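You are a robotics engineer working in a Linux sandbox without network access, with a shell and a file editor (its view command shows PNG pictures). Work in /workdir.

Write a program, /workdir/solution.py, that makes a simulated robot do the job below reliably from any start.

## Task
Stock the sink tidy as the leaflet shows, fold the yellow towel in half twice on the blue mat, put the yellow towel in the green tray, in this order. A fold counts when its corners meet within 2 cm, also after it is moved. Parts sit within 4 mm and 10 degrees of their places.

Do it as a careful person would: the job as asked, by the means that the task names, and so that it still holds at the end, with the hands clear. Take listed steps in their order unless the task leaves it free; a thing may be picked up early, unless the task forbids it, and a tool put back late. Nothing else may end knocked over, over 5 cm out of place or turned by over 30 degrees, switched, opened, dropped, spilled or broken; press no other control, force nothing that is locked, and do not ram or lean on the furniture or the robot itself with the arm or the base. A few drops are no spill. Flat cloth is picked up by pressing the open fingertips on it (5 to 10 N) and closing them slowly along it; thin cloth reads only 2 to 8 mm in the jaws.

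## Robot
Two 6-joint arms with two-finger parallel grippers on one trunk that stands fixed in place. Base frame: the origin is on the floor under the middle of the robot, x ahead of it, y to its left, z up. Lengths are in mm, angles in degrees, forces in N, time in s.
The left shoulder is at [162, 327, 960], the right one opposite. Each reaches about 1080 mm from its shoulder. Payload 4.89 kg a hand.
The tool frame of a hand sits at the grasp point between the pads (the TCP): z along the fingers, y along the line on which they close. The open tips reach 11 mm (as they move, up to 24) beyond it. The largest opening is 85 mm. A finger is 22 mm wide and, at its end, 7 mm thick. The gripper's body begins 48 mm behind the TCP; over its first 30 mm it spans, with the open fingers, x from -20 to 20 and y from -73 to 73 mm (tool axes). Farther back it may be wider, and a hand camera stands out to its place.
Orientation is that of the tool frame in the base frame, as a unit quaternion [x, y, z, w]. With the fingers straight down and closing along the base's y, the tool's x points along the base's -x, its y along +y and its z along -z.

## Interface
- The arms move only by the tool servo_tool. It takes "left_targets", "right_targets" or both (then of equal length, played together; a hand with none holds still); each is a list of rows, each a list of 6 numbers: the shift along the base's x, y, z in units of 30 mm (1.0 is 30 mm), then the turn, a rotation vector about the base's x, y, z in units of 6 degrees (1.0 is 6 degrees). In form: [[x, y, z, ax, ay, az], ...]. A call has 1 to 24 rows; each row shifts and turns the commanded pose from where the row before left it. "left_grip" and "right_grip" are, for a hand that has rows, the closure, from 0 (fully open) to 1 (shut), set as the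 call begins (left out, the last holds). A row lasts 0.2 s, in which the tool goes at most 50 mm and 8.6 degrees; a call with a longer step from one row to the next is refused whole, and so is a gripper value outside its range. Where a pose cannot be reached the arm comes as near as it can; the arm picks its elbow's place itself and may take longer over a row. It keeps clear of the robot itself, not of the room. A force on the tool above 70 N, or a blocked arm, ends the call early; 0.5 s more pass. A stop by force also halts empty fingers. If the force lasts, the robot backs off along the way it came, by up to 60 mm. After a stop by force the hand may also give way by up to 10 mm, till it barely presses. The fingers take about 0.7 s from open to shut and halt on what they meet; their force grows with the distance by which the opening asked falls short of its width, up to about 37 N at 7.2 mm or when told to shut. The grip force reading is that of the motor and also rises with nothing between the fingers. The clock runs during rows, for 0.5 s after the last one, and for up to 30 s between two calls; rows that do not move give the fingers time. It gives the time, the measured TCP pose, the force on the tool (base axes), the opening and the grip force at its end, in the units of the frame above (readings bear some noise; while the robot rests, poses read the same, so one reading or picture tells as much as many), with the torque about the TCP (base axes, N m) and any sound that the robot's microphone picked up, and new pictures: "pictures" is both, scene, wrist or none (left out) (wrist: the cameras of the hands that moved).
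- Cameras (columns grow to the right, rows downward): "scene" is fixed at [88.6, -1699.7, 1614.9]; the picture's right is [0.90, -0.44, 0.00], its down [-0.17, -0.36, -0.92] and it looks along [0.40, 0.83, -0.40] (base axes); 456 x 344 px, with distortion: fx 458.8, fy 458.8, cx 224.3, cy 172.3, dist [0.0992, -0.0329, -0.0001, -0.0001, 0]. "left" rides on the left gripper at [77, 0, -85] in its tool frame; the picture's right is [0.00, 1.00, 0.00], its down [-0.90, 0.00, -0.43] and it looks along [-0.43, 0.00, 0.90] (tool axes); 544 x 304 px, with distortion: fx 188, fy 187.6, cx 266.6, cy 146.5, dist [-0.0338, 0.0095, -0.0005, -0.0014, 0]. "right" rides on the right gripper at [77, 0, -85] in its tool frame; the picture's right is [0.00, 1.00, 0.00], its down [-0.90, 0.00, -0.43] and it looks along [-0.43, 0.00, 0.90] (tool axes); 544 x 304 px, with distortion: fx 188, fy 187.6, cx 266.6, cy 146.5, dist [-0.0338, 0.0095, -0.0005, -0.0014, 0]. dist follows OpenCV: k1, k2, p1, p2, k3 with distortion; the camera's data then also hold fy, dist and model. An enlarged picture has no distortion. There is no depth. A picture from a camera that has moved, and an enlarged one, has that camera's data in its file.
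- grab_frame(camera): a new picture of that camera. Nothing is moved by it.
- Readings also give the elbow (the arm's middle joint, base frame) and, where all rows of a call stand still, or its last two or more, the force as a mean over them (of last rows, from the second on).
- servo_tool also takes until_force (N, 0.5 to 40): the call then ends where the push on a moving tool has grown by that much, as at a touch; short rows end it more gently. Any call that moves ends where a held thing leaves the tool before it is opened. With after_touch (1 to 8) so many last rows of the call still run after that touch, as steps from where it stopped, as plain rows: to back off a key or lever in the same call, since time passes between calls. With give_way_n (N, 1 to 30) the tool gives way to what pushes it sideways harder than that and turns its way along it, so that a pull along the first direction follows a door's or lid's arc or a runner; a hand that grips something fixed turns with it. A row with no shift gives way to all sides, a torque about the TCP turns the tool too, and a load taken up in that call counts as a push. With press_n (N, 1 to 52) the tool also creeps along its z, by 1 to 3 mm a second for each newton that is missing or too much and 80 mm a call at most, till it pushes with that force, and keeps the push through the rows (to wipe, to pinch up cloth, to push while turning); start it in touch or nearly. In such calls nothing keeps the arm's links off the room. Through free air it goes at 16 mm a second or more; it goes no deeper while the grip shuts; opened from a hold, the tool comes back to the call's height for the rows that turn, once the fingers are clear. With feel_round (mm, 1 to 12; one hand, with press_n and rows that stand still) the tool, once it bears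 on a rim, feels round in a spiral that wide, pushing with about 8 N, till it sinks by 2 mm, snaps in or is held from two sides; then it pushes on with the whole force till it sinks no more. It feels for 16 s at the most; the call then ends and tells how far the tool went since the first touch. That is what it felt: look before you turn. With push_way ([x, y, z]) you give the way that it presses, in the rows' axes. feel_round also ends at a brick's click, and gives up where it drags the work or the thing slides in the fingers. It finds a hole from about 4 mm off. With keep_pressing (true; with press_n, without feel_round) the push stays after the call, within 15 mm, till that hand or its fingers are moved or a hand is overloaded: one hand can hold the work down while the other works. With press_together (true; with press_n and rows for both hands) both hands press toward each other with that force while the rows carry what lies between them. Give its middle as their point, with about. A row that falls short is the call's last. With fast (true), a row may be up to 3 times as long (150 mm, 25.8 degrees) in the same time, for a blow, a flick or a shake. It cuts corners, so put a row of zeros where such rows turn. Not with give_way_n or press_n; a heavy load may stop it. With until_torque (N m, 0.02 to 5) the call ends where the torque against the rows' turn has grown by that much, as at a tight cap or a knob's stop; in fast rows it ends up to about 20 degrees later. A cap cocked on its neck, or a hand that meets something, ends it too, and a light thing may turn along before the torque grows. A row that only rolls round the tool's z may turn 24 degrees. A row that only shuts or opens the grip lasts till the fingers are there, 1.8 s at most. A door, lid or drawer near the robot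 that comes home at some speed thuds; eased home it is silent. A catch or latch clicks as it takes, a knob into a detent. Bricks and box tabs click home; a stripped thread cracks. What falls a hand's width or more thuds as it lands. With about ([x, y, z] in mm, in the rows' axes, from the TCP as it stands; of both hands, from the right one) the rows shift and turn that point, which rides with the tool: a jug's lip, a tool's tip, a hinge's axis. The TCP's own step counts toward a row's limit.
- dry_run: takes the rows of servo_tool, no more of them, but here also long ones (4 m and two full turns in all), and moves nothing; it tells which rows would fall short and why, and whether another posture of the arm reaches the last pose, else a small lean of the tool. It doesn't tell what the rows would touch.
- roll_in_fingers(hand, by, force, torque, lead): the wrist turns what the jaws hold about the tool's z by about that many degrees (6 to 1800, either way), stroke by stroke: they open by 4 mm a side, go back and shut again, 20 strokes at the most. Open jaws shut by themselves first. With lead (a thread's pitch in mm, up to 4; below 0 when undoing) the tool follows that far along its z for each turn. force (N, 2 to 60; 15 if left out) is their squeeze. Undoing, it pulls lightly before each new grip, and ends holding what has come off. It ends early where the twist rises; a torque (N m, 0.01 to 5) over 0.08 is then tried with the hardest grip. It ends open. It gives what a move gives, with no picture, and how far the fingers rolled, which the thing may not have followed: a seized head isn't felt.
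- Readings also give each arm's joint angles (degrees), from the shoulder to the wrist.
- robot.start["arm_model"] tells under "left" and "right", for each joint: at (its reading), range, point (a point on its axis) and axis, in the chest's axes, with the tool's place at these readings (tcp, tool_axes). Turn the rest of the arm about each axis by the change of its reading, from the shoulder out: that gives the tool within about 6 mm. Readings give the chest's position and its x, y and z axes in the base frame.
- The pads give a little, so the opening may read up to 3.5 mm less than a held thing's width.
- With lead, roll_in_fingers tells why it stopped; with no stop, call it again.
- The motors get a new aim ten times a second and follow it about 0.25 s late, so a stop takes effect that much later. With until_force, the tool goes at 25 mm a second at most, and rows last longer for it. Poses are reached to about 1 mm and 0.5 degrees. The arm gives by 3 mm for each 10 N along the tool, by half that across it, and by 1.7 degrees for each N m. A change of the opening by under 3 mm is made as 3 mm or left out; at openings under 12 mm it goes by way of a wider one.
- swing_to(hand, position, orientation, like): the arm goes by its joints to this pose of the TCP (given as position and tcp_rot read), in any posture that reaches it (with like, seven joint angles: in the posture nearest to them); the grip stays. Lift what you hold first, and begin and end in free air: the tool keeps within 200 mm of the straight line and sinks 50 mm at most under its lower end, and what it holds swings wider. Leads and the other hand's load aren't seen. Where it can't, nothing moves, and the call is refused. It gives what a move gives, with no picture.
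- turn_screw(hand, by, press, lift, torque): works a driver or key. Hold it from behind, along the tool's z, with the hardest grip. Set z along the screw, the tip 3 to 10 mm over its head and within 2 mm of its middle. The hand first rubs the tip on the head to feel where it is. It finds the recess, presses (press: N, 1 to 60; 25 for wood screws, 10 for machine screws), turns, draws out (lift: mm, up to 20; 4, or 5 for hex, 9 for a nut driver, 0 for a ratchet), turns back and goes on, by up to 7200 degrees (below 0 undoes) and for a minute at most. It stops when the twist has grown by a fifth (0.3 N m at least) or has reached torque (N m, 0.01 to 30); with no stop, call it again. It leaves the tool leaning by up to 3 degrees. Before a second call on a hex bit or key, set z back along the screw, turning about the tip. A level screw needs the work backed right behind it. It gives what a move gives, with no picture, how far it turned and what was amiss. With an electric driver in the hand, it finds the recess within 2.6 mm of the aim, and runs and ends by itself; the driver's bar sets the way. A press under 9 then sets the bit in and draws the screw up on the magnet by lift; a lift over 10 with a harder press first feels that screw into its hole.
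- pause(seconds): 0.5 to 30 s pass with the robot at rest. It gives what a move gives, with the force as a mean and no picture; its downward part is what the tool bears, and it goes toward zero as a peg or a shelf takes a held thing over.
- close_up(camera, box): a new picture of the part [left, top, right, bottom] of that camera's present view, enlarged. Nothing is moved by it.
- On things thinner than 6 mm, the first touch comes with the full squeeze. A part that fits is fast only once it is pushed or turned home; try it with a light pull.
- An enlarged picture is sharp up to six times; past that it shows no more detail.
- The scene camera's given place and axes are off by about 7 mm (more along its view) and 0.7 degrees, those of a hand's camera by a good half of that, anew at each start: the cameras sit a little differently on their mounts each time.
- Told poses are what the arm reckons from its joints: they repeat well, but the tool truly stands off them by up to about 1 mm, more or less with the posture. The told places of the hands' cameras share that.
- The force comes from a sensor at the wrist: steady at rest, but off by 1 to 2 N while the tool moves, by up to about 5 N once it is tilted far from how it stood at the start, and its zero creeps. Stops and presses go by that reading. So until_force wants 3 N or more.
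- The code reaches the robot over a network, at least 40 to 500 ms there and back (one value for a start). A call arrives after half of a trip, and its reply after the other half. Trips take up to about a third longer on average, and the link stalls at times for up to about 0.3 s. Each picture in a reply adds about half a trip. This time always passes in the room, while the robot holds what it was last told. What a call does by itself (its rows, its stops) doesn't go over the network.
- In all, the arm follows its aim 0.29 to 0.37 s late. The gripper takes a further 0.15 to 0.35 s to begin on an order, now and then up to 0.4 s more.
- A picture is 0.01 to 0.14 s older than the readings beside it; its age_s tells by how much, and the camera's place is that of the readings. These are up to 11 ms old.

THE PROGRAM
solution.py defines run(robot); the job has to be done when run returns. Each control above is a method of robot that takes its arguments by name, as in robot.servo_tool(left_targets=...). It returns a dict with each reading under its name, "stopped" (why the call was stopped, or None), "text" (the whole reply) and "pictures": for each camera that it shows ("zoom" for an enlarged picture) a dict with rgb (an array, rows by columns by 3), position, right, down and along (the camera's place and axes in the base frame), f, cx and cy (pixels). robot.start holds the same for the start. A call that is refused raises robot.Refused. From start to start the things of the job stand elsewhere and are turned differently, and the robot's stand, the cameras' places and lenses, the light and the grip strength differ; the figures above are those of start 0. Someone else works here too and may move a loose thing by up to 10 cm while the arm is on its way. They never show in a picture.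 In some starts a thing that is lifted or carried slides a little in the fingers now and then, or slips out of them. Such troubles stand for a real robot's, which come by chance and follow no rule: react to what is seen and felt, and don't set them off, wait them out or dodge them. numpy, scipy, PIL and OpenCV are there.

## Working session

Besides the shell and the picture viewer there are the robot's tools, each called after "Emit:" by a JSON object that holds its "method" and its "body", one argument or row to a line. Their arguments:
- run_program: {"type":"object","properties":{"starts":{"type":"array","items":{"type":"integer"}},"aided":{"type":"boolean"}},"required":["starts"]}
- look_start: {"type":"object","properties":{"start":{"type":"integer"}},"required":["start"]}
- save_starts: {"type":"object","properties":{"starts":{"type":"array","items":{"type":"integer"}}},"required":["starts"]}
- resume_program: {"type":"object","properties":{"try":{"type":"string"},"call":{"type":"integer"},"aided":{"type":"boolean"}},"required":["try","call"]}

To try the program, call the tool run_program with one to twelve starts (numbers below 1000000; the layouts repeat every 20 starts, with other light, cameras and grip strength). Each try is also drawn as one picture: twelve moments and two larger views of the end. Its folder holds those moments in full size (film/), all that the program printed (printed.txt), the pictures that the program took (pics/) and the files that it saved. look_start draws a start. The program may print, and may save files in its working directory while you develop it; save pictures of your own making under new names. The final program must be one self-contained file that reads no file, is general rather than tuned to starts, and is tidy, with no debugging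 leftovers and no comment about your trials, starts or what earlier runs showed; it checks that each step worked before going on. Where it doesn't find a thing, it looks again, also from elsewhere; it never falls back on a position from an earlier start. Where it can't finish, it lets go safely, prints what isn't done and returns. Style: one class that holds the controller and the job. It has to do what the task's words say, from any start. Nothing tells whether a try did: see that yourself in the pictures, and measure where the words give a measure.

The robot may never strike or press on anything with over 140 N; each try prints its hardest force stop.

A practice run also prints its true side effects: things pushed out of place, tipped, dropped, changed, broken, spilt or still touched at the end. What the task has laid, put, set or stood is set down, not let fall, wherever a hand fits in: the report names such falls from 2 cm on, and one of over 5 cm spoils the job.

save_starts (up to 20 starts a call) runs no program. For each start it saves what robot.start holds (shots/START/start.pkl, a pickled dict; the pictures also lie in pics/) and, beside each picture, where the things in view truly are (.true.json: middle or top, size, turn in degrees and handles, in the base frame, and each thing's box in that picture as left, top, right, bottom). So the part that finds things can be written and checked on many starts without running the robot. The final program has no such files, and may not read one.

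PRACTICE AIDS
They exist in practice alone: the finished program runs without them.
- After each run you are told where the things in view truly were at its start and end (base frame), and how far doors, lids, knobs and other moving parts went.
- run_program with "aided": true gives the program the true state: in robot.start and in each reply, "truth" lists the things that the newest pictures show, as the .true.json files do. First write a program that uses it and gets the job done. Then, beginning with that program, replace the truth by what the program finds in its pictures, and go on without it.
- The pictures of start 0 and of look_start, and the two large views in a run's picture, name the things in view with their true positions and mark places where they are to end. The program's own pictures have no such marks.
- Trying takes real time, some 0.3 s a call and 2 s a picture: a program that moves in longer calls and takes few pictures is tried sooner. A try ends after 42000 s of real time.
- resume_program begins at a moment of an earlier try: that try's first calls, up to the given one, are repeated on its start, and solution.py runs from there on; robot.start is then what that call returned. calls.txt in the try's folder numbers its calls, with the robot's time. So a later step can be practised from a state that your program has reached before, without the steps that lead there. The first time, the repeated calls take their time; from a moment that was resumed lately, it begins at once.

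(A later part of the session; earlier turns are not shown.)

```bash
cd /workdir && sed -n 341,668p src/cloth.py
```

```text
        self.look_over(near, middle, 300)
        corners = self.find_corners(self.look_down(near, middle, 280), middle, 290)
        if not corners:
            raise Trouble("no corner of the towel was seen")
        best = corners[0][1]
        tips = [tip for tip in self.tips_of(self.find_outlines(near, middle, 280, True)[0], 30)
                if np.linalg.norm(tip[0] - best[:2]) > 100 and tip[2] > 40 and self.distance(np.r_[tip[0], 0]) > 40]
        other = self.options(far, self.pose(best, TABLE, self.corner_grip(far, best, final)[far][2]))[0][0]
        second = self.straddle(near, tips[0], other) if tips else None
        if second is None:
            raise Trouble("no second tip")
        self.take_first(far, best, final)
        self.jaws([near], 0)

        def abreast(depth, span, height):
            return {far: self.over(depth, -span / 2, height, final), near: self.over(depth, span / 2, height, second)}

        lifted = {hand: self.where(hand) + [0, 0, 70, 0, 0, 0] for hand in HANDS}
        turning = {hand: (q + abreast(220, 210, 270)[hand][0]) / 2 for hand, q in lifted.items()}
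        apart = turning[far][:2] - turning[near][:2]
        for hand, sign in ((far, 1), (near, -1)):
            turning[hand][:2] += sign * (200 * self.unit(apart) - apart) / 2
        self.follow([*({hand: (q, None) for hand, q in poses.items()} for poses in (lifted, turning)), abreast(220, 210, 270),
                     abreast(DEPTH, 225, 420)], step=36, rest=1)
        span = self.stretch(near, 78 * self.aside)
        if not 246 < span < 300:
            raise Trouble("not the short edge")
        self.lay_forward({hand: q for hand, (q, _) in abreast(DEPTH, np.sqrt((span - 6) ** 2 - sag ** 2), 0).items()}, {near: sag})

    @staticmethod
    def square_corner(rim, way, side):
        """Where those edges of an outline meet that face `way` and `side`, and how far it strays from a square
        corner there."""
        if not len(rim):
            return np.zeros(2), np.inf
        axes = np.array([way, side])
        rim = rim @ axes.T
        tip = rim[np.argmax(rim.sum(1))]
        runs = [rim[(np.abs(tip[1 - k] - rim[:, 1 - k] - 33) < 19) & (rim[:, k] > tip[k] - 28), k] for k in (0, 1)]
        if min(map(len, runs)) < 12:
            return np.linalg.solve(axes, tip), np.inf
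        corner = np.array([np.median(run) for run in runs])
        return np.linalg.solve(axes, corner), max(np.linalg.norm(corner - tip), *(np.ptp(np.percentile(run, [10, 90])) for run in runs))

    def find_end(self, hand, near, way, side, reach):
        """The towel's corner within reach of a spot, as square_corner gives it, or None."""
        corner, flaw = self.square_corner(self.find_outlines(hand, near, reach + 60)[0], way, side)
        return (corner, flaw) if flaw < np.inf and np.linalg.norm(corner - near) < reach + 5 else None

    def sight_ends(self, ends, way, reach=40):
        """Has each hand's camera find its end {hand: point} of an edge that faces `way`, as find_end does."""
        middle, _, out = self.facing(ends, way)
        return {hand: self.find_end(hand, point, out, self.unit(point - middle), reach) for hand, point in ends.items()}

    def facing(self, ends, way):
        """The middle of an edge, its length, and the way that it faces."""
        across = self.left_of(self.unit(ends["left"] - ends["right"]))
        return sum(ends.values()) / 2, np.linalg.norm(ends["left"] - ends["right"]), across * np.sign(across @ way)

    def find_quad(self, hand, middle, slant=0.0):
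        """Sights the lying towel from above. Returns its outline, its corners, keyed by (1 for the back or -1,
        1 for the left or -1), and their flaws."""
        self.look_over(hand, middle, 260)
        rim = self.find_outlines(hand, middle, 240)[0]
        if len(rim) < 200:
            raise Trouble("the towel is not where it was")
        back = self.heading(self.near_turn(cv2.minAreaRect(rim.astype(np.float32))[2], self.bearing(self.back) + slant, 90))
        seen = {(i, j): self.square_corner(rim, i * back, j * self.left_of(back)) for i in (1, -1) for j in (1, -1)}
        return rim, *({key: corner[k] for key, corner in seen.items()} for k in (0, 1))

    def by_hand(self, left, right):
        """The ends of an edge, the left one first, given to the hands."""
        return dict(zip(HANDS, (left, right) if self.aside @ [-1, 1] > 0 else (right, left)))

    def edge(self, depth, slant=0.0):
        """The ends of a short edge across the lane."""
        half = WIDTH / 2 * self.heading(self.bearing(self.aside) + slant)
        return self.by_hand(self.spot(depth) + half, self.spot(depth) - half)

    def take_edge(self, ends, way, width=0):
        """Pinches the towel's edge that faces `way` near its ends. Returns a function that gives the hands' poses on
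        the mat at another, opposite edge, so wide, and the way that this one faces."""
        def grips(yaws):
            middle, _, out = self.facing(ends, way)
            return {hand: (point + 5 * out + 18 * self.unit(middle - point), -out,
                           self.near_turn(self.bearing(out) + 90, yaws[hand], 180)) for hand, point in ends.items()}

        def place(target):
            goal, _, faces = self.facing(target, -out)
            turn = self.near_turn(self.bearing(-faces) - self.bearing(out), 0)
            sides = {hand: (q[:2] - middle) @ self.left_of(out) for hand, q in now.items()}
            return {hand: self.pose(goal + self.left_of(-faces) * (sides[hand] + np.sign(sides[hand]) * slack / 2), TABLE, q[3] + turn,
                                    self.heading(q[3] + turn) * (q[4:] @ self.heading(q[3]))) for hand, q in now.items()}, faces

        for _ in range(3):
            yaws = self.hover(grips(dict.fromkeys(HANDS, 0)), HEM, flip=True)
            ends = {hand: end[0] if end else ends[hand] for hand, end in self.sight_ends(ends, way).items()}
            if self.pinch(grips(yaws), HEM):
                (middle, length, out), now = self.facing(ends, way), {hand: self.where(hand) for hand in HANDS}
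                slack = np.clip(width - length, 1, 10)
                self.glide({hand: np.r_[q[:2], TABLE, q[3:]] for hand, q in now.items()}, -out, [(5, 50)], step=24)
                return place
            self.let_go(HANDS, way=way)
        raise Trouble("the towel's edge was not gripped at both ends")

    def release(self, poses, way, height=13):
        """Lets go of a held edge, and strokes its curl out along `way` as far as these poses, over any rim."""
        def clear(hand, q):
            balls, radii, _ = self.arm(hand, q + np.outer(np.arange(0, 40, 2), [0, 0, 1, 0, 0, 0]), 28)
            return q + [0, 0, 2 * np.argmax((self.distance(balls[:, [0, 4]]) - radii[0]).min(1) > -2), 0, 0, 0], None

        self.jaws(poses, 28)
        self.must(self.follow([{hand: clear(hand, q + [*way * ahead, up, 0, 0, 0]) for hand, q in poses.items()}
                               for ahead, up in ((-20, height), (-4, height), (6, 50), (6, 90))], step=15, gap=28))

    def land(self, poses, way, inset):
        """Brings the held edge down on the one that faces `way`, and lets go."""
        self.glide(poses, way, [(-inset - 8, 27), (-inset, 13)], step=16, rest=1)
        self.release(poses, way)

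    def draw_up(self, poses, way, length):
        """Hangs the held towel down before the table, and draws it up over the edge till its lower end lies flat
        at these poses."""
        brink = np.mean([self.depth(q) for q in poses.values()]) - BRINK
        clear = max(self.depth(q) for q in poses.values()) + 70
        self.glide(poses, way, [(clear - 150, 260), (clear - 50, 375), (clear, 380)], step=36, rest=3)
        self.glide(poses, way, [(clear, 290), (clear - 60, 275), (brink - 135, 235), (brink - 220, 160), (brink - 268, 70),
                                (-length, 45)], step=30)

    def shove(self, hand, start, end):
        """Slides the folded towel: the shut fingers glide on the mat from one point to another, against its closed edge."""
        way = self.unit(end - start)
        first = self.fit({hand: (self.pose(start, TABLE + 2, self.bearing(way) + 90), self.left_of(way))}, 0, True)[hand]
        first[2] += 11 * np.sin(np.radians(np.hypot(*first[4:])))
        last = np.r_[end, first[2:]]
        self.travel(hand, first + [0, 0, 40, 0, 0, 0], 0, TABLE + 70)
        self.must(self.move({hand: [first + [0, 0, 12, 0, 0, 0], first]}, step=16))
        self.must(self.move({hand: [first, first, last]}, step=8, rest=1, press_n=4, push_way=[0, 0, -1]))
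        self.must(self.move({hand: [last + [*(-10 * way), up, 0, 0, 0] for up in (5, 70)]}, step=24))

    def jut_out(self, hand, middle, side):
        """Slides the folded towel by its back edge till its front corner on that side juts out over the table's edge,
        yet hardly droops. Returns its corners; after a push, that one is reckoned from where the fingers stopped."""
        slant, end, reach = SLANT, None, BRINK - 19 + HALF
        for _ in range(5):
            rim, corners, _ = self.find_quad(hand, middle, slant)
            middle, edge = sum(corners.values()) / 4, corners[1, -side] - corners[1, side]
            slant = self.near_turn(self.bearing(edge) - self.bearing(self.aside), 0, 180)
            ahead = self.heading(self.bearing(-self.back) + slant)
            for j in (1, -1):
                if np.linalg.norm(corners[1, j] + (HALF + 5) * ahead - corners[-1, j]) > 24:
                    corners[-1, j] = corners[1, j] + (HALF + 5) * ahead
            if end is not None:
                corners[-1, side] += ahead * ((end - corners[-1, side]) @ ahead + HALF)
            lack = self.depth(corners[-1, side]) - BRINK + 19
            if lack < 5:
                return corners
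            reach -= lack * (end is not None)
            room = self.distance(np.c_[np.linspace(corners[-1, side], corners[1, side], 9), np.zeros(9)]).min()
            turn = np.clip((8 - side * slant) / 20, 0, 1)
            point = corners[1, side] + edge / 2 + turn * (27 * self.unit(edge) - edge / 2)
            way = side * self.aside * np.clip((room - 10) / lack, -0.3, 0.4 * turn) - self.back
            start = rim[np.argmin(np.linalg.norm(rim - point, axis=1))] - 17 * way
            end = start + way * max(self.depth(start) - reach, 15)
            self.shove(hand, start, end)
            middle -= lack / 2 * self.back
        raise Trouble("the towel could not be slid to the table's edge")

    def scoop_poses(self, corner, spot, bearing, yaw, opening):
        """The way of the open fingers, pointing along a bearing, under a corner that juts out over the table's edge:
        the lower one rises close by that edge, and stops where the jaws will shut on `spot`."""
        (cos, sin), inward = self.heading(52), self.heading(bearing)
        half, short, oblique = opening / 2, 13 * (opening / 85) ** 2, inward @ self.aside
        catch = corner + 17 * np.sign((spot - corner) @ self.aside) * self.aside
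        catch += self.back * (BRINK - 4.5 - 11 * abs(oblique) - self.depth(catch)) + inward * (half * cos + short * sin)
        away, low = catch - 36 * inward - 8 * self.back, 15 - 0.79 * opening
        swept = catch + self.back * min(0, (spot - catch) @ self.back)
        return np.array([self.pose(point, TABLE + up + half * sin - short * cos, yaw, 52 * inward)
                         for point, up in ((away, 50), (away, low), (catch, low), (swept, 7), (spot, 7))])

    def scoop_cost(self, hand, poses, opening):
        balls, radii, slack = self.arm(hand, poses, opening)
        return 4 * max(0, 6 - (self.distance(balls) - radii).min()) + 4 * max(0, 12 - slack.min())

    def scoop(self, hand, poses, opening):
        """Takes all layers of a jutting corner by their faces."""
        self.travel(hand, poses[0], opening, TABLE + 70)
        self.must(self.move({hand: poses[1:3]}, step=15))
        self.must(self.move({hand: poses[3:]}, step=9, rest=1))
        self.jaws([hand], 0, rows=3)
        if not self.holds([hand], 1.0):
            raise Trouble("the towel's corner was not gripped")

    def flatten(self):
        """Lays the towel out anew, from one end and then from the other, till its back edge lies flat and free.
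        Returns that edge's ends."""
        for _ in range(3):
            _, corners, flaws = self.find_quad("right", self.spot(170))
            ends = self.by_hand(corners[1, 1], corners[1, -1])
            _, width, out = self.facing(ends, self.back)
            if max(abs(width - WIDTH), flaws[1, 1], flaws[1, -1], abs(self.margin(*ends.values(), -out))) < 14:
                return ends
            poses, way = self.take_edge(ends, self.back)(self.edge(28))
            self.draw_up(poses, way, DRAW - 25)
            self.glide(poses, way, [(-270, 70), (-190, 24)], step=36)
            self.let_go(HANDS, way=-way)
            corners = self.find_quad("right", self.spot(170))[1]
            self.lay_forward(self.take_edge(self.by_hand(corners[-1, 1], corners[-1, -1]), way, WIDTH)(self.edge(DEPTH))[0])
        raise Trouble("the towel does not lie flat")

    def sight_tail(self, tail, way):
        """The ends of the towel's lower edge that is to lie at `tail`, from what of it is not over the brink, and
        the flaw of its inner corner."""
        outer, inner = sorted(HANDS, key=lambda hand: self.depth(tail[hand]))
        along = self.unit(tail[outer] - tail[inner])
        rim = self.find_outlines(inner, tail[inner] + 45 * along, 115)[0]
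        corner, flaw = self.square_corner(rim, way, -along)
        rim = np.vstack([rim, self.find_outlines(outer, tail[outer] - 80 * along, 105)[0]])
        ahead, run = np.array([way, along]) @ (rim[self.depth(rim) > BRINK - 18] - corner).T
        hem = (run > 100) & (run < WIDTH - 30) & (np.abs(ahead) < 5 + run / 8)
        slope = np.median(ahead[hem] / run[hem]) if hem.sum() > 20 else 0
        return {inner: corner, outer: corner + WIDTH * (along + slope * way) + 4 * way}, flaw

    def fold_once(self, ends):
        """Hangs the towel from the ends of its back edge, draws it up till its lower end lies at the front, aslant
        and with the left corner jutting out, and turns the held edge over onto that."""
        place = self.take_edge(ends, self.back, WIDTH)
        depth, half = BRINK - JUT + WIDTH / 2 * self.heading(SLANT)[1], WIDTH / 2
        self.find_lane([(0, -half, 0), (0, half + 14, 0), (200, half + 14, 0), (DRAW, half - 20, 45), (DRAW, -half, 45),
                        (200, -half, 0)], depth, SLANT)
        tail, more = self.edge(depth, SLANT), -np.inf
        outer, inner = sorted(HANDS, key=lambda hand: self.depth(tail[hand]))
        poses, way = place(tail)
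        arch, extra = [(-305, 115), (-232, 165), (-150, 105), (-108, 77)], 0
        for attempt in range(6):
            if more <= 0:
                self.draw_up(poses, way, DRAW + extra)
            else:
                self.glide(poses, way, [*arch[-2::-1], (-DRAW - extra, 45)], step=26)
            self.glide(poses, way, arch, step=26, rest=1)
            seen, flaw = self.sight_tail(tail, way)
            ahead = {hand: (seen[hand] - tail[hand]) @ way for hand in HANDS}
            more = 0.6 * ahead[outer] + 0.4 * ahead[inner] if flaw < 16 or attempt > 2 else 0
            if 0 < abs(more) < 7:
                poses, way = place(seen)
                for hand, q in poses.items():
                    q[:2] -= way * np.clip(FREE - DRAW - extra - ahead[hand], -6, 35)
                self.glide(poses, way, [(-75, 55)], step=20)
                return self.land(poses, way, HEM[1] - 8)
            extra = np.clip(extra + more, -60, 25)
        raise Trouble("the towel's lower half did not lie flat")

    def fold_twice(self):
        """Turns one half of the doubled towel over onto the other: one hand scoops up the open corner, and the
        other pinches the closed one."""
        kind = CREASE
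        front = "right" if self.back[1] > 0.5 else "left"
        rear = OTHER[front]
        corners = self.jut_out(rear, self.spot(60, 20), 1)
        held, far = ({front: corners[-1, j], rear: corners[1, j]} for j in (1, -1))
        way = self.facing(held, -self.aside)[2]
        along = self.unit(held[rear] - held[front])
        yaws = {hand: self.near_turn(self.bearing(way) + 90, self.azimuth(hand, held[hand]), 180) for hand in HANDS}
        self.park(rear)
        spot = held[front] + 42 * way + 14 * along
        plans = {skew: self.scoop_poses(held[front], spot, self.bearing(way) + skew, yaws[front] + skew, 56) for skew in (0, 10, 20, 30)}
        skew = min(plans, key=lambda skew: skew / 2 + self.scoop_cost(front, plans[skew], 56))
        self.scoop(front, plans[skew], 56)
        spots, yaws[front] = {front: spot}, yaws[front] + skew
        for _ in range(3):
            yaw = self.hover({rear: (held[rear] - 4 * way - 20 * along, way, yaws[rear])}, kind, flip=True)[rear]
            held[rear] = (self.find_end(rear, held[rear], -way, along, 30) or [held[rear]])[0]
            if self.pinch({rear: (held[rear] - 4 * way - 20 * along, way, yaw)}, kind):
                break
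            self.let_go([rear], way=-way)
        else:
            raise Trouble("the towel's closed corner was not gripped")
        spots[rear], yaws[rear] = held[rear] + (kind[1] - 8) * way - 20 * along, yaw
        offsets = {front: np.array([29, 7]), rear: np.array([kind[1] - 11, -20])}

        def over(ends, share, height):
            """The hands' poses at a share of their way to the mirror images of their spots at these ends."""
            edge = self.unit(ends[rear] - ends[front])
            out = self.facing(ends, way)[2]
            turn = self.near_turn(self.bearing(out) - self.bearing(way), 0)
            return {hand: self.pose(spots[hand] + share * (ends[hand] + offsets[hand] @ [-out, edge] - spots[hand]), TABLE + height,
                                    yaws[hand] + share * (turn - 2 * skew * (hand == front))) for hand in HANDS}

        self.must(self.follow([{hand: (q, None) for hand, q in over(far, share, height).items()}
                               for share, height in ((0.06, 40), (0.27, 74), (0.57, 83), (0.8, 57))], step=22, rest=1))
        inset = kind[1] - 8
        self.land({hand: q + [*way * inset, 0, 0, 0, 0] for hand, q in over(far, 1, 0).items()}, way, inset)

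    def plan_carry(self, hand, corner, diagonal):
        """The best scoop for the folded towel's open corner, the hand's last pose in the tray and the way it goes there.
        Where the fingers come in askew to the diagonal, the hand is then pitched so that this hangs plumb."""
        middle, angle = self.blocks["green tray"][:2]
        plans = []
        for skew, flip, off, shift in itertools.product((0, 10, 20, 30), (0, 180), (0, -8, 8), (0, -12, 12)):
            inward, final = diagonal - skew, self.near_turn(angle, self.bearing(self.back), 180) + 36.5 + flip + off
            turn, way = self.near_turn(final - inward, 0), -self.heading(final)
            yaw = self.near_turn(inward - 90, self.azimuth(hand, corner) - turn / 2, 180)
            poses = self.scoop_poses(corner, corner + 54 * self.heading(diagonal), inward, yaw, 72)
            last = self.pose(middle + (shift + 72) * way, FOOT, yaw + turn, skew * self.left_of(way))
            cost = sum(self.options(hand, last + [*(ahead * way), up, 0, 0, 0])[1][0] for ahead, up in ((-205, 225), (0, 40)))
            plans.append((cost + self.scoop_cost(hand, poses, 72) + skew / 2 + flip / 12 + 2 * abs(off) + abs(shift), poses, last, way, skew))
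        return min(plans, key=lambda plan: plan[0])[1:]

    def put_in_tray(self):
        """Scoops up the four corners together and lays the hanging towel into the green tray."""
        hand = "right"
        self.find_tray(hand)
        corners = self.jut_out(hand, self.spot(90, -50), -1)
        poses, last, way, skew = self.plan_carry(hand, corners[-1, -1], self.bearing(corners[1, 1] - corners[-1, -1]))
        self.scoop(hand, poses, 72)
        inward = self.unit(poses[-1, 4:])
        self.glide({hand: self.pose(poses[-1], TABLE, poses[-1, 3], -skew * self.left_of(inward))}, inward,
                   [(14, 75), (45, 150), (90, 240)], step=26)
        self.blocks["green tray"] = (*self.blocks["green tray"][:3], FOOT)
        self.lay({hand: last + [0, 0, 6, 0, 0, 0]}, way, 200)
        self.release({hand: last + [*28 * way, 0, 0, 0, 0]}, way, 18)
        self.find_quad(hand, self.blocks["green tray"][0])

    def fold_towel(self):
        self.find_lane([(0, -WIDTH / 2, 0), (0, WIDTH / 2 + 12, 0), (DEPTH, WIDTH / 2 - 12, 0), (DEPTH, -WIDTH / 2 - 22, 0)])
        self.spread_out()
        self.fold_once(self.flatten())
        self.fold_twice()
```

```bash
cd /workdir && cat src/tidy.py && cat dev6.py | head -150
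```

```text
from sight import *


class Tidy:
    def socket(self, name):
        return np.r_[self.tidy[:2] + PARTS[name][5] * self.heading(self.tidy[2]), self.tidy[2]]

    def note_part(self, name, place, foot=FOOT):
        ratio, profile = PARTS[name][1:3]
        wide = 2 * max(r for _, r in profile)
        self.parts[name] = place
        if name not in self.homes or abs((place - self.tidy)[:2] @ self.heading(self.tidy[2] + 90)) > 55:
            self.homes[name] = place
        self.blocks[name] = (place[:2], place[2], (wide * (ratio or 0.9), wide * (1 if ratio else 0.9)), foot + profile[-1][0])

    def note_tidy(self, place):
        self.tidy = place
        self.blocks["tidy"] = (place[:2], place[2], (282, 64), FOOT + 22)
        self.blocks["tall socket"] = (self.socket("bottle")[:2], place[2], (50, 50), FOOT + 37)

    def overview(self, hand, stocked):
        """Finds the tidy and the parts that are not yet in it."""
        middle, angle = self.blocks["brown tray"][:2]
        yaw = min((angle + 180 * k for k in range(-2, 3)), key=lambda a: abs(a - self.bearing(self.back)))
        for shift, height in ((0, 280), (-50, 350), (50, 350)):
            self.view(hand, middle + shift * self.heading(yaw), height, yaw)
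            self.calibrate(hand)
            picture = self.look(hand, self.ring(FOOT, 230) + [*middle, 0])
            tidy = self.find_tidy(picture, np.r_[middle, yaw])
            if tidy is None:
                continue
            self.note_tidy(tidy)
            places = {name: self.find_part(picture, name, np.r_[middle, tidy[2]], 250) for name in PARTS if name not in stocked}
            for name, place in places.items():
                if place is not None:
                    self.note_part(name, place)
            if all(place is not None for place in places.values()):
                return
        raise Trouble("the tidy or one of its parts was not found")

    def grip_pose(self, name, place, turn, pitch, foot=FOOT):
        yaw = place[2] + turn
        q = self.pose(place, foot + PARTS[name][3] + 10 + 5 * np.sin(np.radians(pitch)), yaw, pitch * self.heading(yaw))
        q[:3] += 10 * self.rotation(q).apply(UP)
        return q

    def plan_grip(self, name, hands):
        """The hand, its turn against the part and its pitch that best reach both the part and its socket."""
        ratio, width = PARTS[name][1], PARTS[name][4]
        self.blocks.pop(name, None)
        place, socket = self.parts[name], self.socket(name)
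        place[2] = socket[2] + ((place[2] - socket[2] + 90) % 180 - 90 if ratio else 0)
        plans = []
        for hand in hands:
            for turn in range(-360, 361, 180 if ratio else 30):
                for pitch in range(0, 37, 6):
                    poses = np.array([self.grip_pose(name, spot, turn, pitch, FOOT + rise)
                                      for spot, rises in ((place, (0, 75)), (socket, (7, 75))) for rise in rises])
                    free, slack = self.room(hand, poses, width + 14)
                    cost = pitch + 3 * max(0, 15 - slack.min()) + 3 * max(0, 6 - free.min()) + abs(poses[0, 3] - self.where(hand)[3]) / 12
                    plans.append((cost + 12 * (turn % 180 > 0), hand, turn, pitch))
        self.note_part(name, place)
        return min(plans)

    def see_socket(self, name, picture):
        """Sights the tidy anew, from close above a socket."""
        socket = self.socket(name)
        points, ways = self.tidy_outline()
        points = points - [PARTS[name][5], 0, 0]
        seen = self.sample(picture["clear"], self.project(picture, self.placed(points, socket)))[0] > 0.5
        place, contrast = self.snap(picture, (points[seen], ways[seen]), self.placed, socket, (4, 4, 0.4))
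        if contrast < 0.17 or np.linalg.norm((place - socket)[:2]) > 6.5:
            raise Trouble("the tidy is no longer where it was")
        self.note_tidy(np.r_[place[:2] - PARTS[name][5] * self.heading(place[2]), place[2]])

    def close_look(self, hand, place):
        return self.look(hand, np.vstack([self.ring(z, 65) + [*place[:2], 0] for z in (FOOT, FOOT + 60)]))

    def take(self, name, hand):
        """Grips a part. Returns the turn and the pitch of the hand."""
        profile, height, width = PARTS[name][2:5]
        opening = width + 18
        for _ in range(4):
            _, _, turn, pitch = self.plan_grip(name, [hand])
            aim = self.parts[name]
            self.travel(hand, self.grip_pose(name, aim, turn, pitch, FOOT + profile[-1][0] - height + 14), opening)
            place = self.find_part(self.close_look(hand, aim), name, aim, 12)
            if place is None:
                raise Trouble(f"the {name} is no longer where it was")
            self.note_part(name, place)
            if np.linalg.norm((place - aim)[:2]) < 6:
                break
        else:
            raise Trouble(f"the {name} could not be sighted")
        del self.blocks[name]
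        self.grip(name, hand, self.grip_pose(name, place, turn, pitch))
        return turn, pitch

    def grip(self, name, hand, goal):
        width = PARTS[name][4]
        self.move({hand: [np.r_[goal[:2], self.where(hand)[2] - 8, goal[3:]]]}, gap=width + 18)
        self.must(self.move({hand: [goal]}, step=5, until_force=8))
        self.jaws([hand], width - (12 if name == "block" else 7), rows=7)
        if self.state[hand + "_finger_gap"] > width + 3 or self.state[hand + "_grasp_force"] < 3:
            raise Trouble(f"the {name} was not gripped")

    def carry(self, name, hand, turn, pitch, start, end):
        """Carries a gripped part low over the other things, from one place to above another."""
        footprint = self.lines(self.ring(0, max(r for _, r in PARTS[name][2]), PARTS[name][1]), pitch=8)[0]
        under = self.placed(footprint, np.linspace(start, end, 20))
        high = FOOT + PARTS[name][6] + 9
        while self.distance(under + high * UP).min() < 7:
            high += 4
        self.must(self.move({hand: [self.grip_pose(name, spot, turn, pitch, high) for spot in (start, end)]}, step=25, rest=1))

    def lower(self, hand, goal):
        """Lowers a gripped part till it stands. Returns how far above its goal that is."""
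        if not self.move({hand: [goal + [0, 0, 22, 0, 0, 0]]}, step=8, until_force=5):
            self.move({hand: [goal - [0, 0, 2, 0, 0, 0]]}, step=3, until_force=4)
        return self.where(hand)[2] - goal[2]

    def insert(self, name, hand, goal):
        """Lowers a part into its socket. Where it lands on the rim, it is lifted and tried a little to each side."""
        rim, lead = PARTS[name][6:]
        axes, lift = np.array([self.heading(goal[3]), self.heading(goal[3] + 90)]), 0
        rings = ((0, 0, 1), (1.7, 0, 6), (2.9, 30, 6), (3.4, 0, 6))
        for shift in (radius * self.heading(first + 60 * k) for radius, first, count in rings for k in range(count)):
            aim, now = goal + [*np.add(shift, (lead, 0)) @ axes, 0, 0, 0, 0], self.where(hand) + [0, 0, lift, 0, 0, 0]
            self.move({hand: [now] * (lift > 0) + [np.r_[aim[:2], now[2], aim[3:]]]})
            if self.lower(hand, aim) < rim - 12:
                return self.note_tidy(self.tidy + [*shift @ axes, 0])
            lift = 6
        raise Trouble(f"the {name} does not go into its socket")

    def leave(self, name, hand):
        profile, height, width = PARTS[name][2:5]
        self.jaws([hand], width + 10)
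        self.move({hand: [self.where(hand) + [0, 0, profile[-1][0] - height + 16, 0, 0, 0]]}, step=25, rest=1)

    def put_back(self, name, hand, turn, pitch):
        """Stands the gripped part where it stood before."""
        self.carry(name, hand, turn, pitch, self.socket(name), self.homes[name])
        self.lower(hand, self.grip_pose(name, self.homes[name], turn, pitch, TABLE))
        self.leave(name, hand)

    def put(self, name, hand, turn, pitch):
        """Sets the gripped part into its socket, or back where it stood if that fails."""
        held = self.state[hand + "_finger_gap"]
        self.carry(name, hand, turn, pitch, self.parts[name], self.socket(name))
        if self.state[hand + "_finger_gap"] < held - 3 or self.state[hand + "_grasp_force"] < 2:
            raise Trouble(f"the {name} slipped out of the fingers")
        try:
            picture = self.close_look(hand, self.socket(name))
            foot = FOOT + self.where(hand)[2] - self.grip_pose(name, self.tidy, turn, pitch)[2]
            body = np.vstack([self.ring(foot + z, r + 2, PARTS[name][1]) for z, r in PARTS[name][2]])
            self.hide(picture, self.placed(body, self.socket(name))[0])
            self.see_socket(name, picture)
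            self.insert(name, hand, self.grip_pose(name, self.socket(name), turn, pitch, SEAT))
        except Trouble:
            self.put_back(name, hand, turn, pitch)
            raise
        self.leave(name, hand)
        if not self.seated(name, hand):
            self.grip(name, hand, self.grip_pose(name, self.socket(name), turn, pitch, SEAT + 3))
            self.put_back(name, hand, turn, pitch)
            raise Trouble(f"the {name} sat askew")

    def seated(self, name, hand):
        picture = self.close_look(hand, self.socket(name))
        place = self.find_part(picture, name, self.socket(name), 12, SEAT)
        return place is not None and np.linalg.norm((place - self.socket(name))[:2]) < 6.8

    def stock_tidy(self):
        hand = "left" if self.back[0] > 0.5 or self.back[1] < 0 else "right"
        self.park(OTHER[hand])
        self.overview(hand, [])
        stocked = []
        for name in PARTS:
            for attempt in range(5):
                try:
                    if attempt:
                        self.overview(hand, stocked)
                    self.put(name, hand, *self.take(name, hand))
                    break
                except Trouble as trouble:
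                    print(trouble)
                    self.jaws([hand], PARTS[name][4] + 18)
            else:
                raise Trouble(f"the {name} is not in the tidy")
            self.note_part(name, self.socket(name), SEAT)
            stocked.append(name)
        self.park(hand)
"""cloth logging harness: uses truth only for printing"""
from dev5 import *
from cloth import *
from devlib import index
class CLog(Log):
    C=None
    def wf(s,p):
        p=np.atleast_2d(p); d=p[:,:2]-s.spot(0); return np.c_[d@s.back,d@s.aside,p[:,2:3]-741]
    def corners(s):
        t=[t for t in s.truth or [] if t['name']=='yellow towel']
        if t: s.C=np.array(t[0]['own_corners']); s.op=t[0]['lies_open']; return s.C
    def peek(s,tag,p=None,half=230):
        if p is None: im=s.robot.grab_frame(camera='scene')['pictures']['scene']
        else:
            S=s.robot.start['pictures'].get('scene') or s.robot.grab_frame(camera='scene')['pictures']['scene']; u=s.project(S,np.array(p,float)); r=half*S['f']/np.linalg.norm(np.array(p)-S['position'])
            b=np.clip([u[0]-r,u[1]-r,u[0]+r,u[1]+r],0,[455,343,455,343]); im=s.robot.close_up(camera='scene',box=[int(x) for x in b])['pictures']['zoom']
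        s.k+=1; cv2.imwrite(f'{s.k:03d}_{tag}.png',im['rgb'][:,:,::-1]); c=s.corners()
        if c is not None: s.say('PEEK',tag,I(s.wf(c)),s.op)
        return c
    def intool(s,h,c):
        q=s.where(h); return I(s.rotation(q).inv().apply(c-q[:3]))
    def find_corners(s,p,m,half):
        r=super().find_corners(p,m,half); c=s.corners(); o=[]
        for sc,pl in r[:3]:
            if c is None: o.append((round(float(sc),2),)); continue
            d=np.linalg.norm(c[:,:2]-pl[:2],axis=1); i=d.argmin(); o.append((round(float(sc),2),f'c{i}',round(d[i]),int(c[i,2]-741),I(pl[2:]-s.bearing(s.back))))
        s.say('CORN',sys._getframe(1).f_code.co_name,o,'c2',c is not None and I(s.wf(c[2])[0])); return r
    def servo(s,**o):
        r=super().servo(**o)
        if 'press_n' in o:
            L=sys._getframe(2).f_locals
            s.say('   press',r['t'],[R1([s.where(h)[2]-TABLE,s.where(h)[4:]@L['grips'][h][1],r[h+'_finger_gap'],r[h+'_ft_force'][2],L['imbalance'](h)]) for h in L['grips']] if 'imbalance' in L else '')
        return r
    def pinch(s,grips,stages):
        r=super().pinch(grips,stages); s.say('PINCH',stages,{h[0]:(I(s.wf(s.where(h))[0]),I(s.where(h)[3:]),s.state[h+'_finger_gap']) for h in grips},'t',s.state['t'],'call',s.calls); return r
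    def held(s,c,hands): return [(h[0],int(i),s.intool(h,c[i])) for h in hands for i in range(4) if np.linalg.norm(c[i]-s.where(h)[:3])<45]
    def glide(s,poses,way,path,**k):
        super().glide(poses,way,path,**k); who=sys._getframe(1).f_code.co_name
        if who=='lay_forward' and path==[(0,417)] or who=='lay':
            c=s.peek(who+('_hang' if path[-1][1]>100 else '_down'),[*s.spot(50),780] if len(poses)>1 else s.where(next(iter(poses)))[:3]-[0,0,60],300 if len(poses)>1 else 200); s.say('HELD',c is not None and s.held(c,poses),'t',s.state['t'],'call',s.calls)
    def find_end(s,hand,near,way,side,reach):
        r=super().find_end(hand,near,way,side,reach); c=s.corners(); f=sys._getframe(1)
        while f.f_code.co_name in('sight_ends','<dictcomp>'): f=f.f_back
        p=near if r is None else r[0]
        s.say('END',f.f_code.co_name,hand[0],r is not None and (I(s.wf(p)[0]),round(r[1])),c is not None and [(i,I(s.wf(c[i])[0]-[*s.wf(p)[0],0])) for i in range(4) if np.linalg.norm(c[i,:2]-p)<60 and c[i,2]<775]); return r

    def find_tip(s,hand,near,way,reach=40,chord=22):
        r=super().find_tip(hand,near,way,reach,chord); c=s.corners(); who=sys._getframe(1).f_code.co_name; who=sys._getframe(2).f_code.co_name if who=='sight_ends' else who
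        p=near if r is None else r[0]
        s.say('TIP',who,hand[0],r is not None and (I(s.wf(p)[0]),round(s.near_turn(r[1]-s.bearing(s.back),0)),round(r[2])),c is not None and [(i,I(s.wf(c[i])[0]-[*s.wf(p)[0],0])) for i in range(4) if np.linalg.norm(c[i,:2]-p)<60 and c[i,2]<785]); return r

    def stretch(s,hand,shift):
        f0=[s.state[h+'_ft_force'] for h in HANDS]; r=super().stretch(hand,shift); f1=[s.state[h+'_ft_force'] for h in HANDS]; c=s.peek('taut',(s.where('left')+s.where('right'))[:3]/2-[0,0,190])
        s.say('TAUT',round(r),R1((np.array(f1)-f0)[:,:2]@s.unit(shift)),c is not None and [(int(i),s.intool(h,c[i])) for h in HANDS for i in [np.linalg.norm(c-s.where(h)[:3],axis=1).argmin()]]); return r

    def find_outlines(s,hand,middle,reach,whole=False):
        o=super().find_outlines(hand,middle,reach,whole); c=s.corners(); who=sys._getframe(1).f_code.co_name
        if c is not None and who not in('find_tip','find_end','sight_tail','<listcomp>'):
            D=lambda i,j: round(np.linalg.norm(c[i]-c[j]))
            s.say('SHEET',who,I(s.wf(c)),s.op,'d12,d03',D(1,2),D(0,3),'spread',max(D(i,j) for i in range(4) for j in range(4)),'t',s.state['t'],'call',s.calls)
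        return o
    def lies_at(s,hand,spot):
        r=super().lies_at(hand,spot); c=s.corners(); s.say('LIES',r,{h[0]:s.state[h+'_finger_gap'] for h in HANDS},c is not None and I(s.wf(c)),'t',s.state['t'],'call',s.calls); return r
    def find_tray(s,hand):
        b=s.blocks['green tray']; super().find_tray(hand); a=s.blocks['green tray']; t=s.T.get('linen tray')
        s.say('TRAY',[(I(x[0]-t['top'][:2]),round((x[1]-t['yaw'])%180-90,1),I(x[2])) for x in (b,a)] if t else (b,a))
    def shot(s,tag,h):
        rot,tcp=s.tool(h); z=Sight.look(s,h,rot.apply([(55,80,60),(55,-80,60),(-10,70,-15),(-10,-70,-15)])+tcp)
        s.k+=1; cv2.imwrite(f'{s.k:03d}_{tag}.png',z['rgb'][::-1,::-1,::-1]); c=s.corners()
        s.say('SHOT',tag,c is not None and I(s.wf(c)),c is not None and s.held(c,[h]),s.state[h+'_finger_gap'],I(s.wf(s.where(h))[0]),'t',s.state['t'],'call',s.calls)
    def scoop(s,hand,*a):
        try: return super().scoop(hand,*a)
        finally: s.shot('scoop',hand)
    def find_brink(s,p):
        o=s.spot(0); super().find_brink(p); s.say('BRINK',R1(o),R1(s.spot(0)),round(s.bearing(s.back),1),round(float(s.ct),2))
    def find_quad(s,*a):
        r=super().find_quad(*a); s.say('QUAD',sys._getframe(1).f_code.co_name,[I([*s.wf(p)[0],min(r[2][k],99)]) for k,p in r[1].items()]); return r
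    def find_lane(s,*c):
        super().find_lane(*c); s.say('LANE',I(s.spot(140)))
    def sight_tail(s,tail,way):
        r=super().sight_tail(tail,way); c=s.corners()
        s.say('TAIL',{h[0]:I(s.wf(p)[0]) for h,p in r[0].items()},round(min(r[1],99),1),'ahead',[round((r[0][h]-tail[h])@way) for h in HANDS],c is not None and I(s.wf(c[:2]))); return r
```

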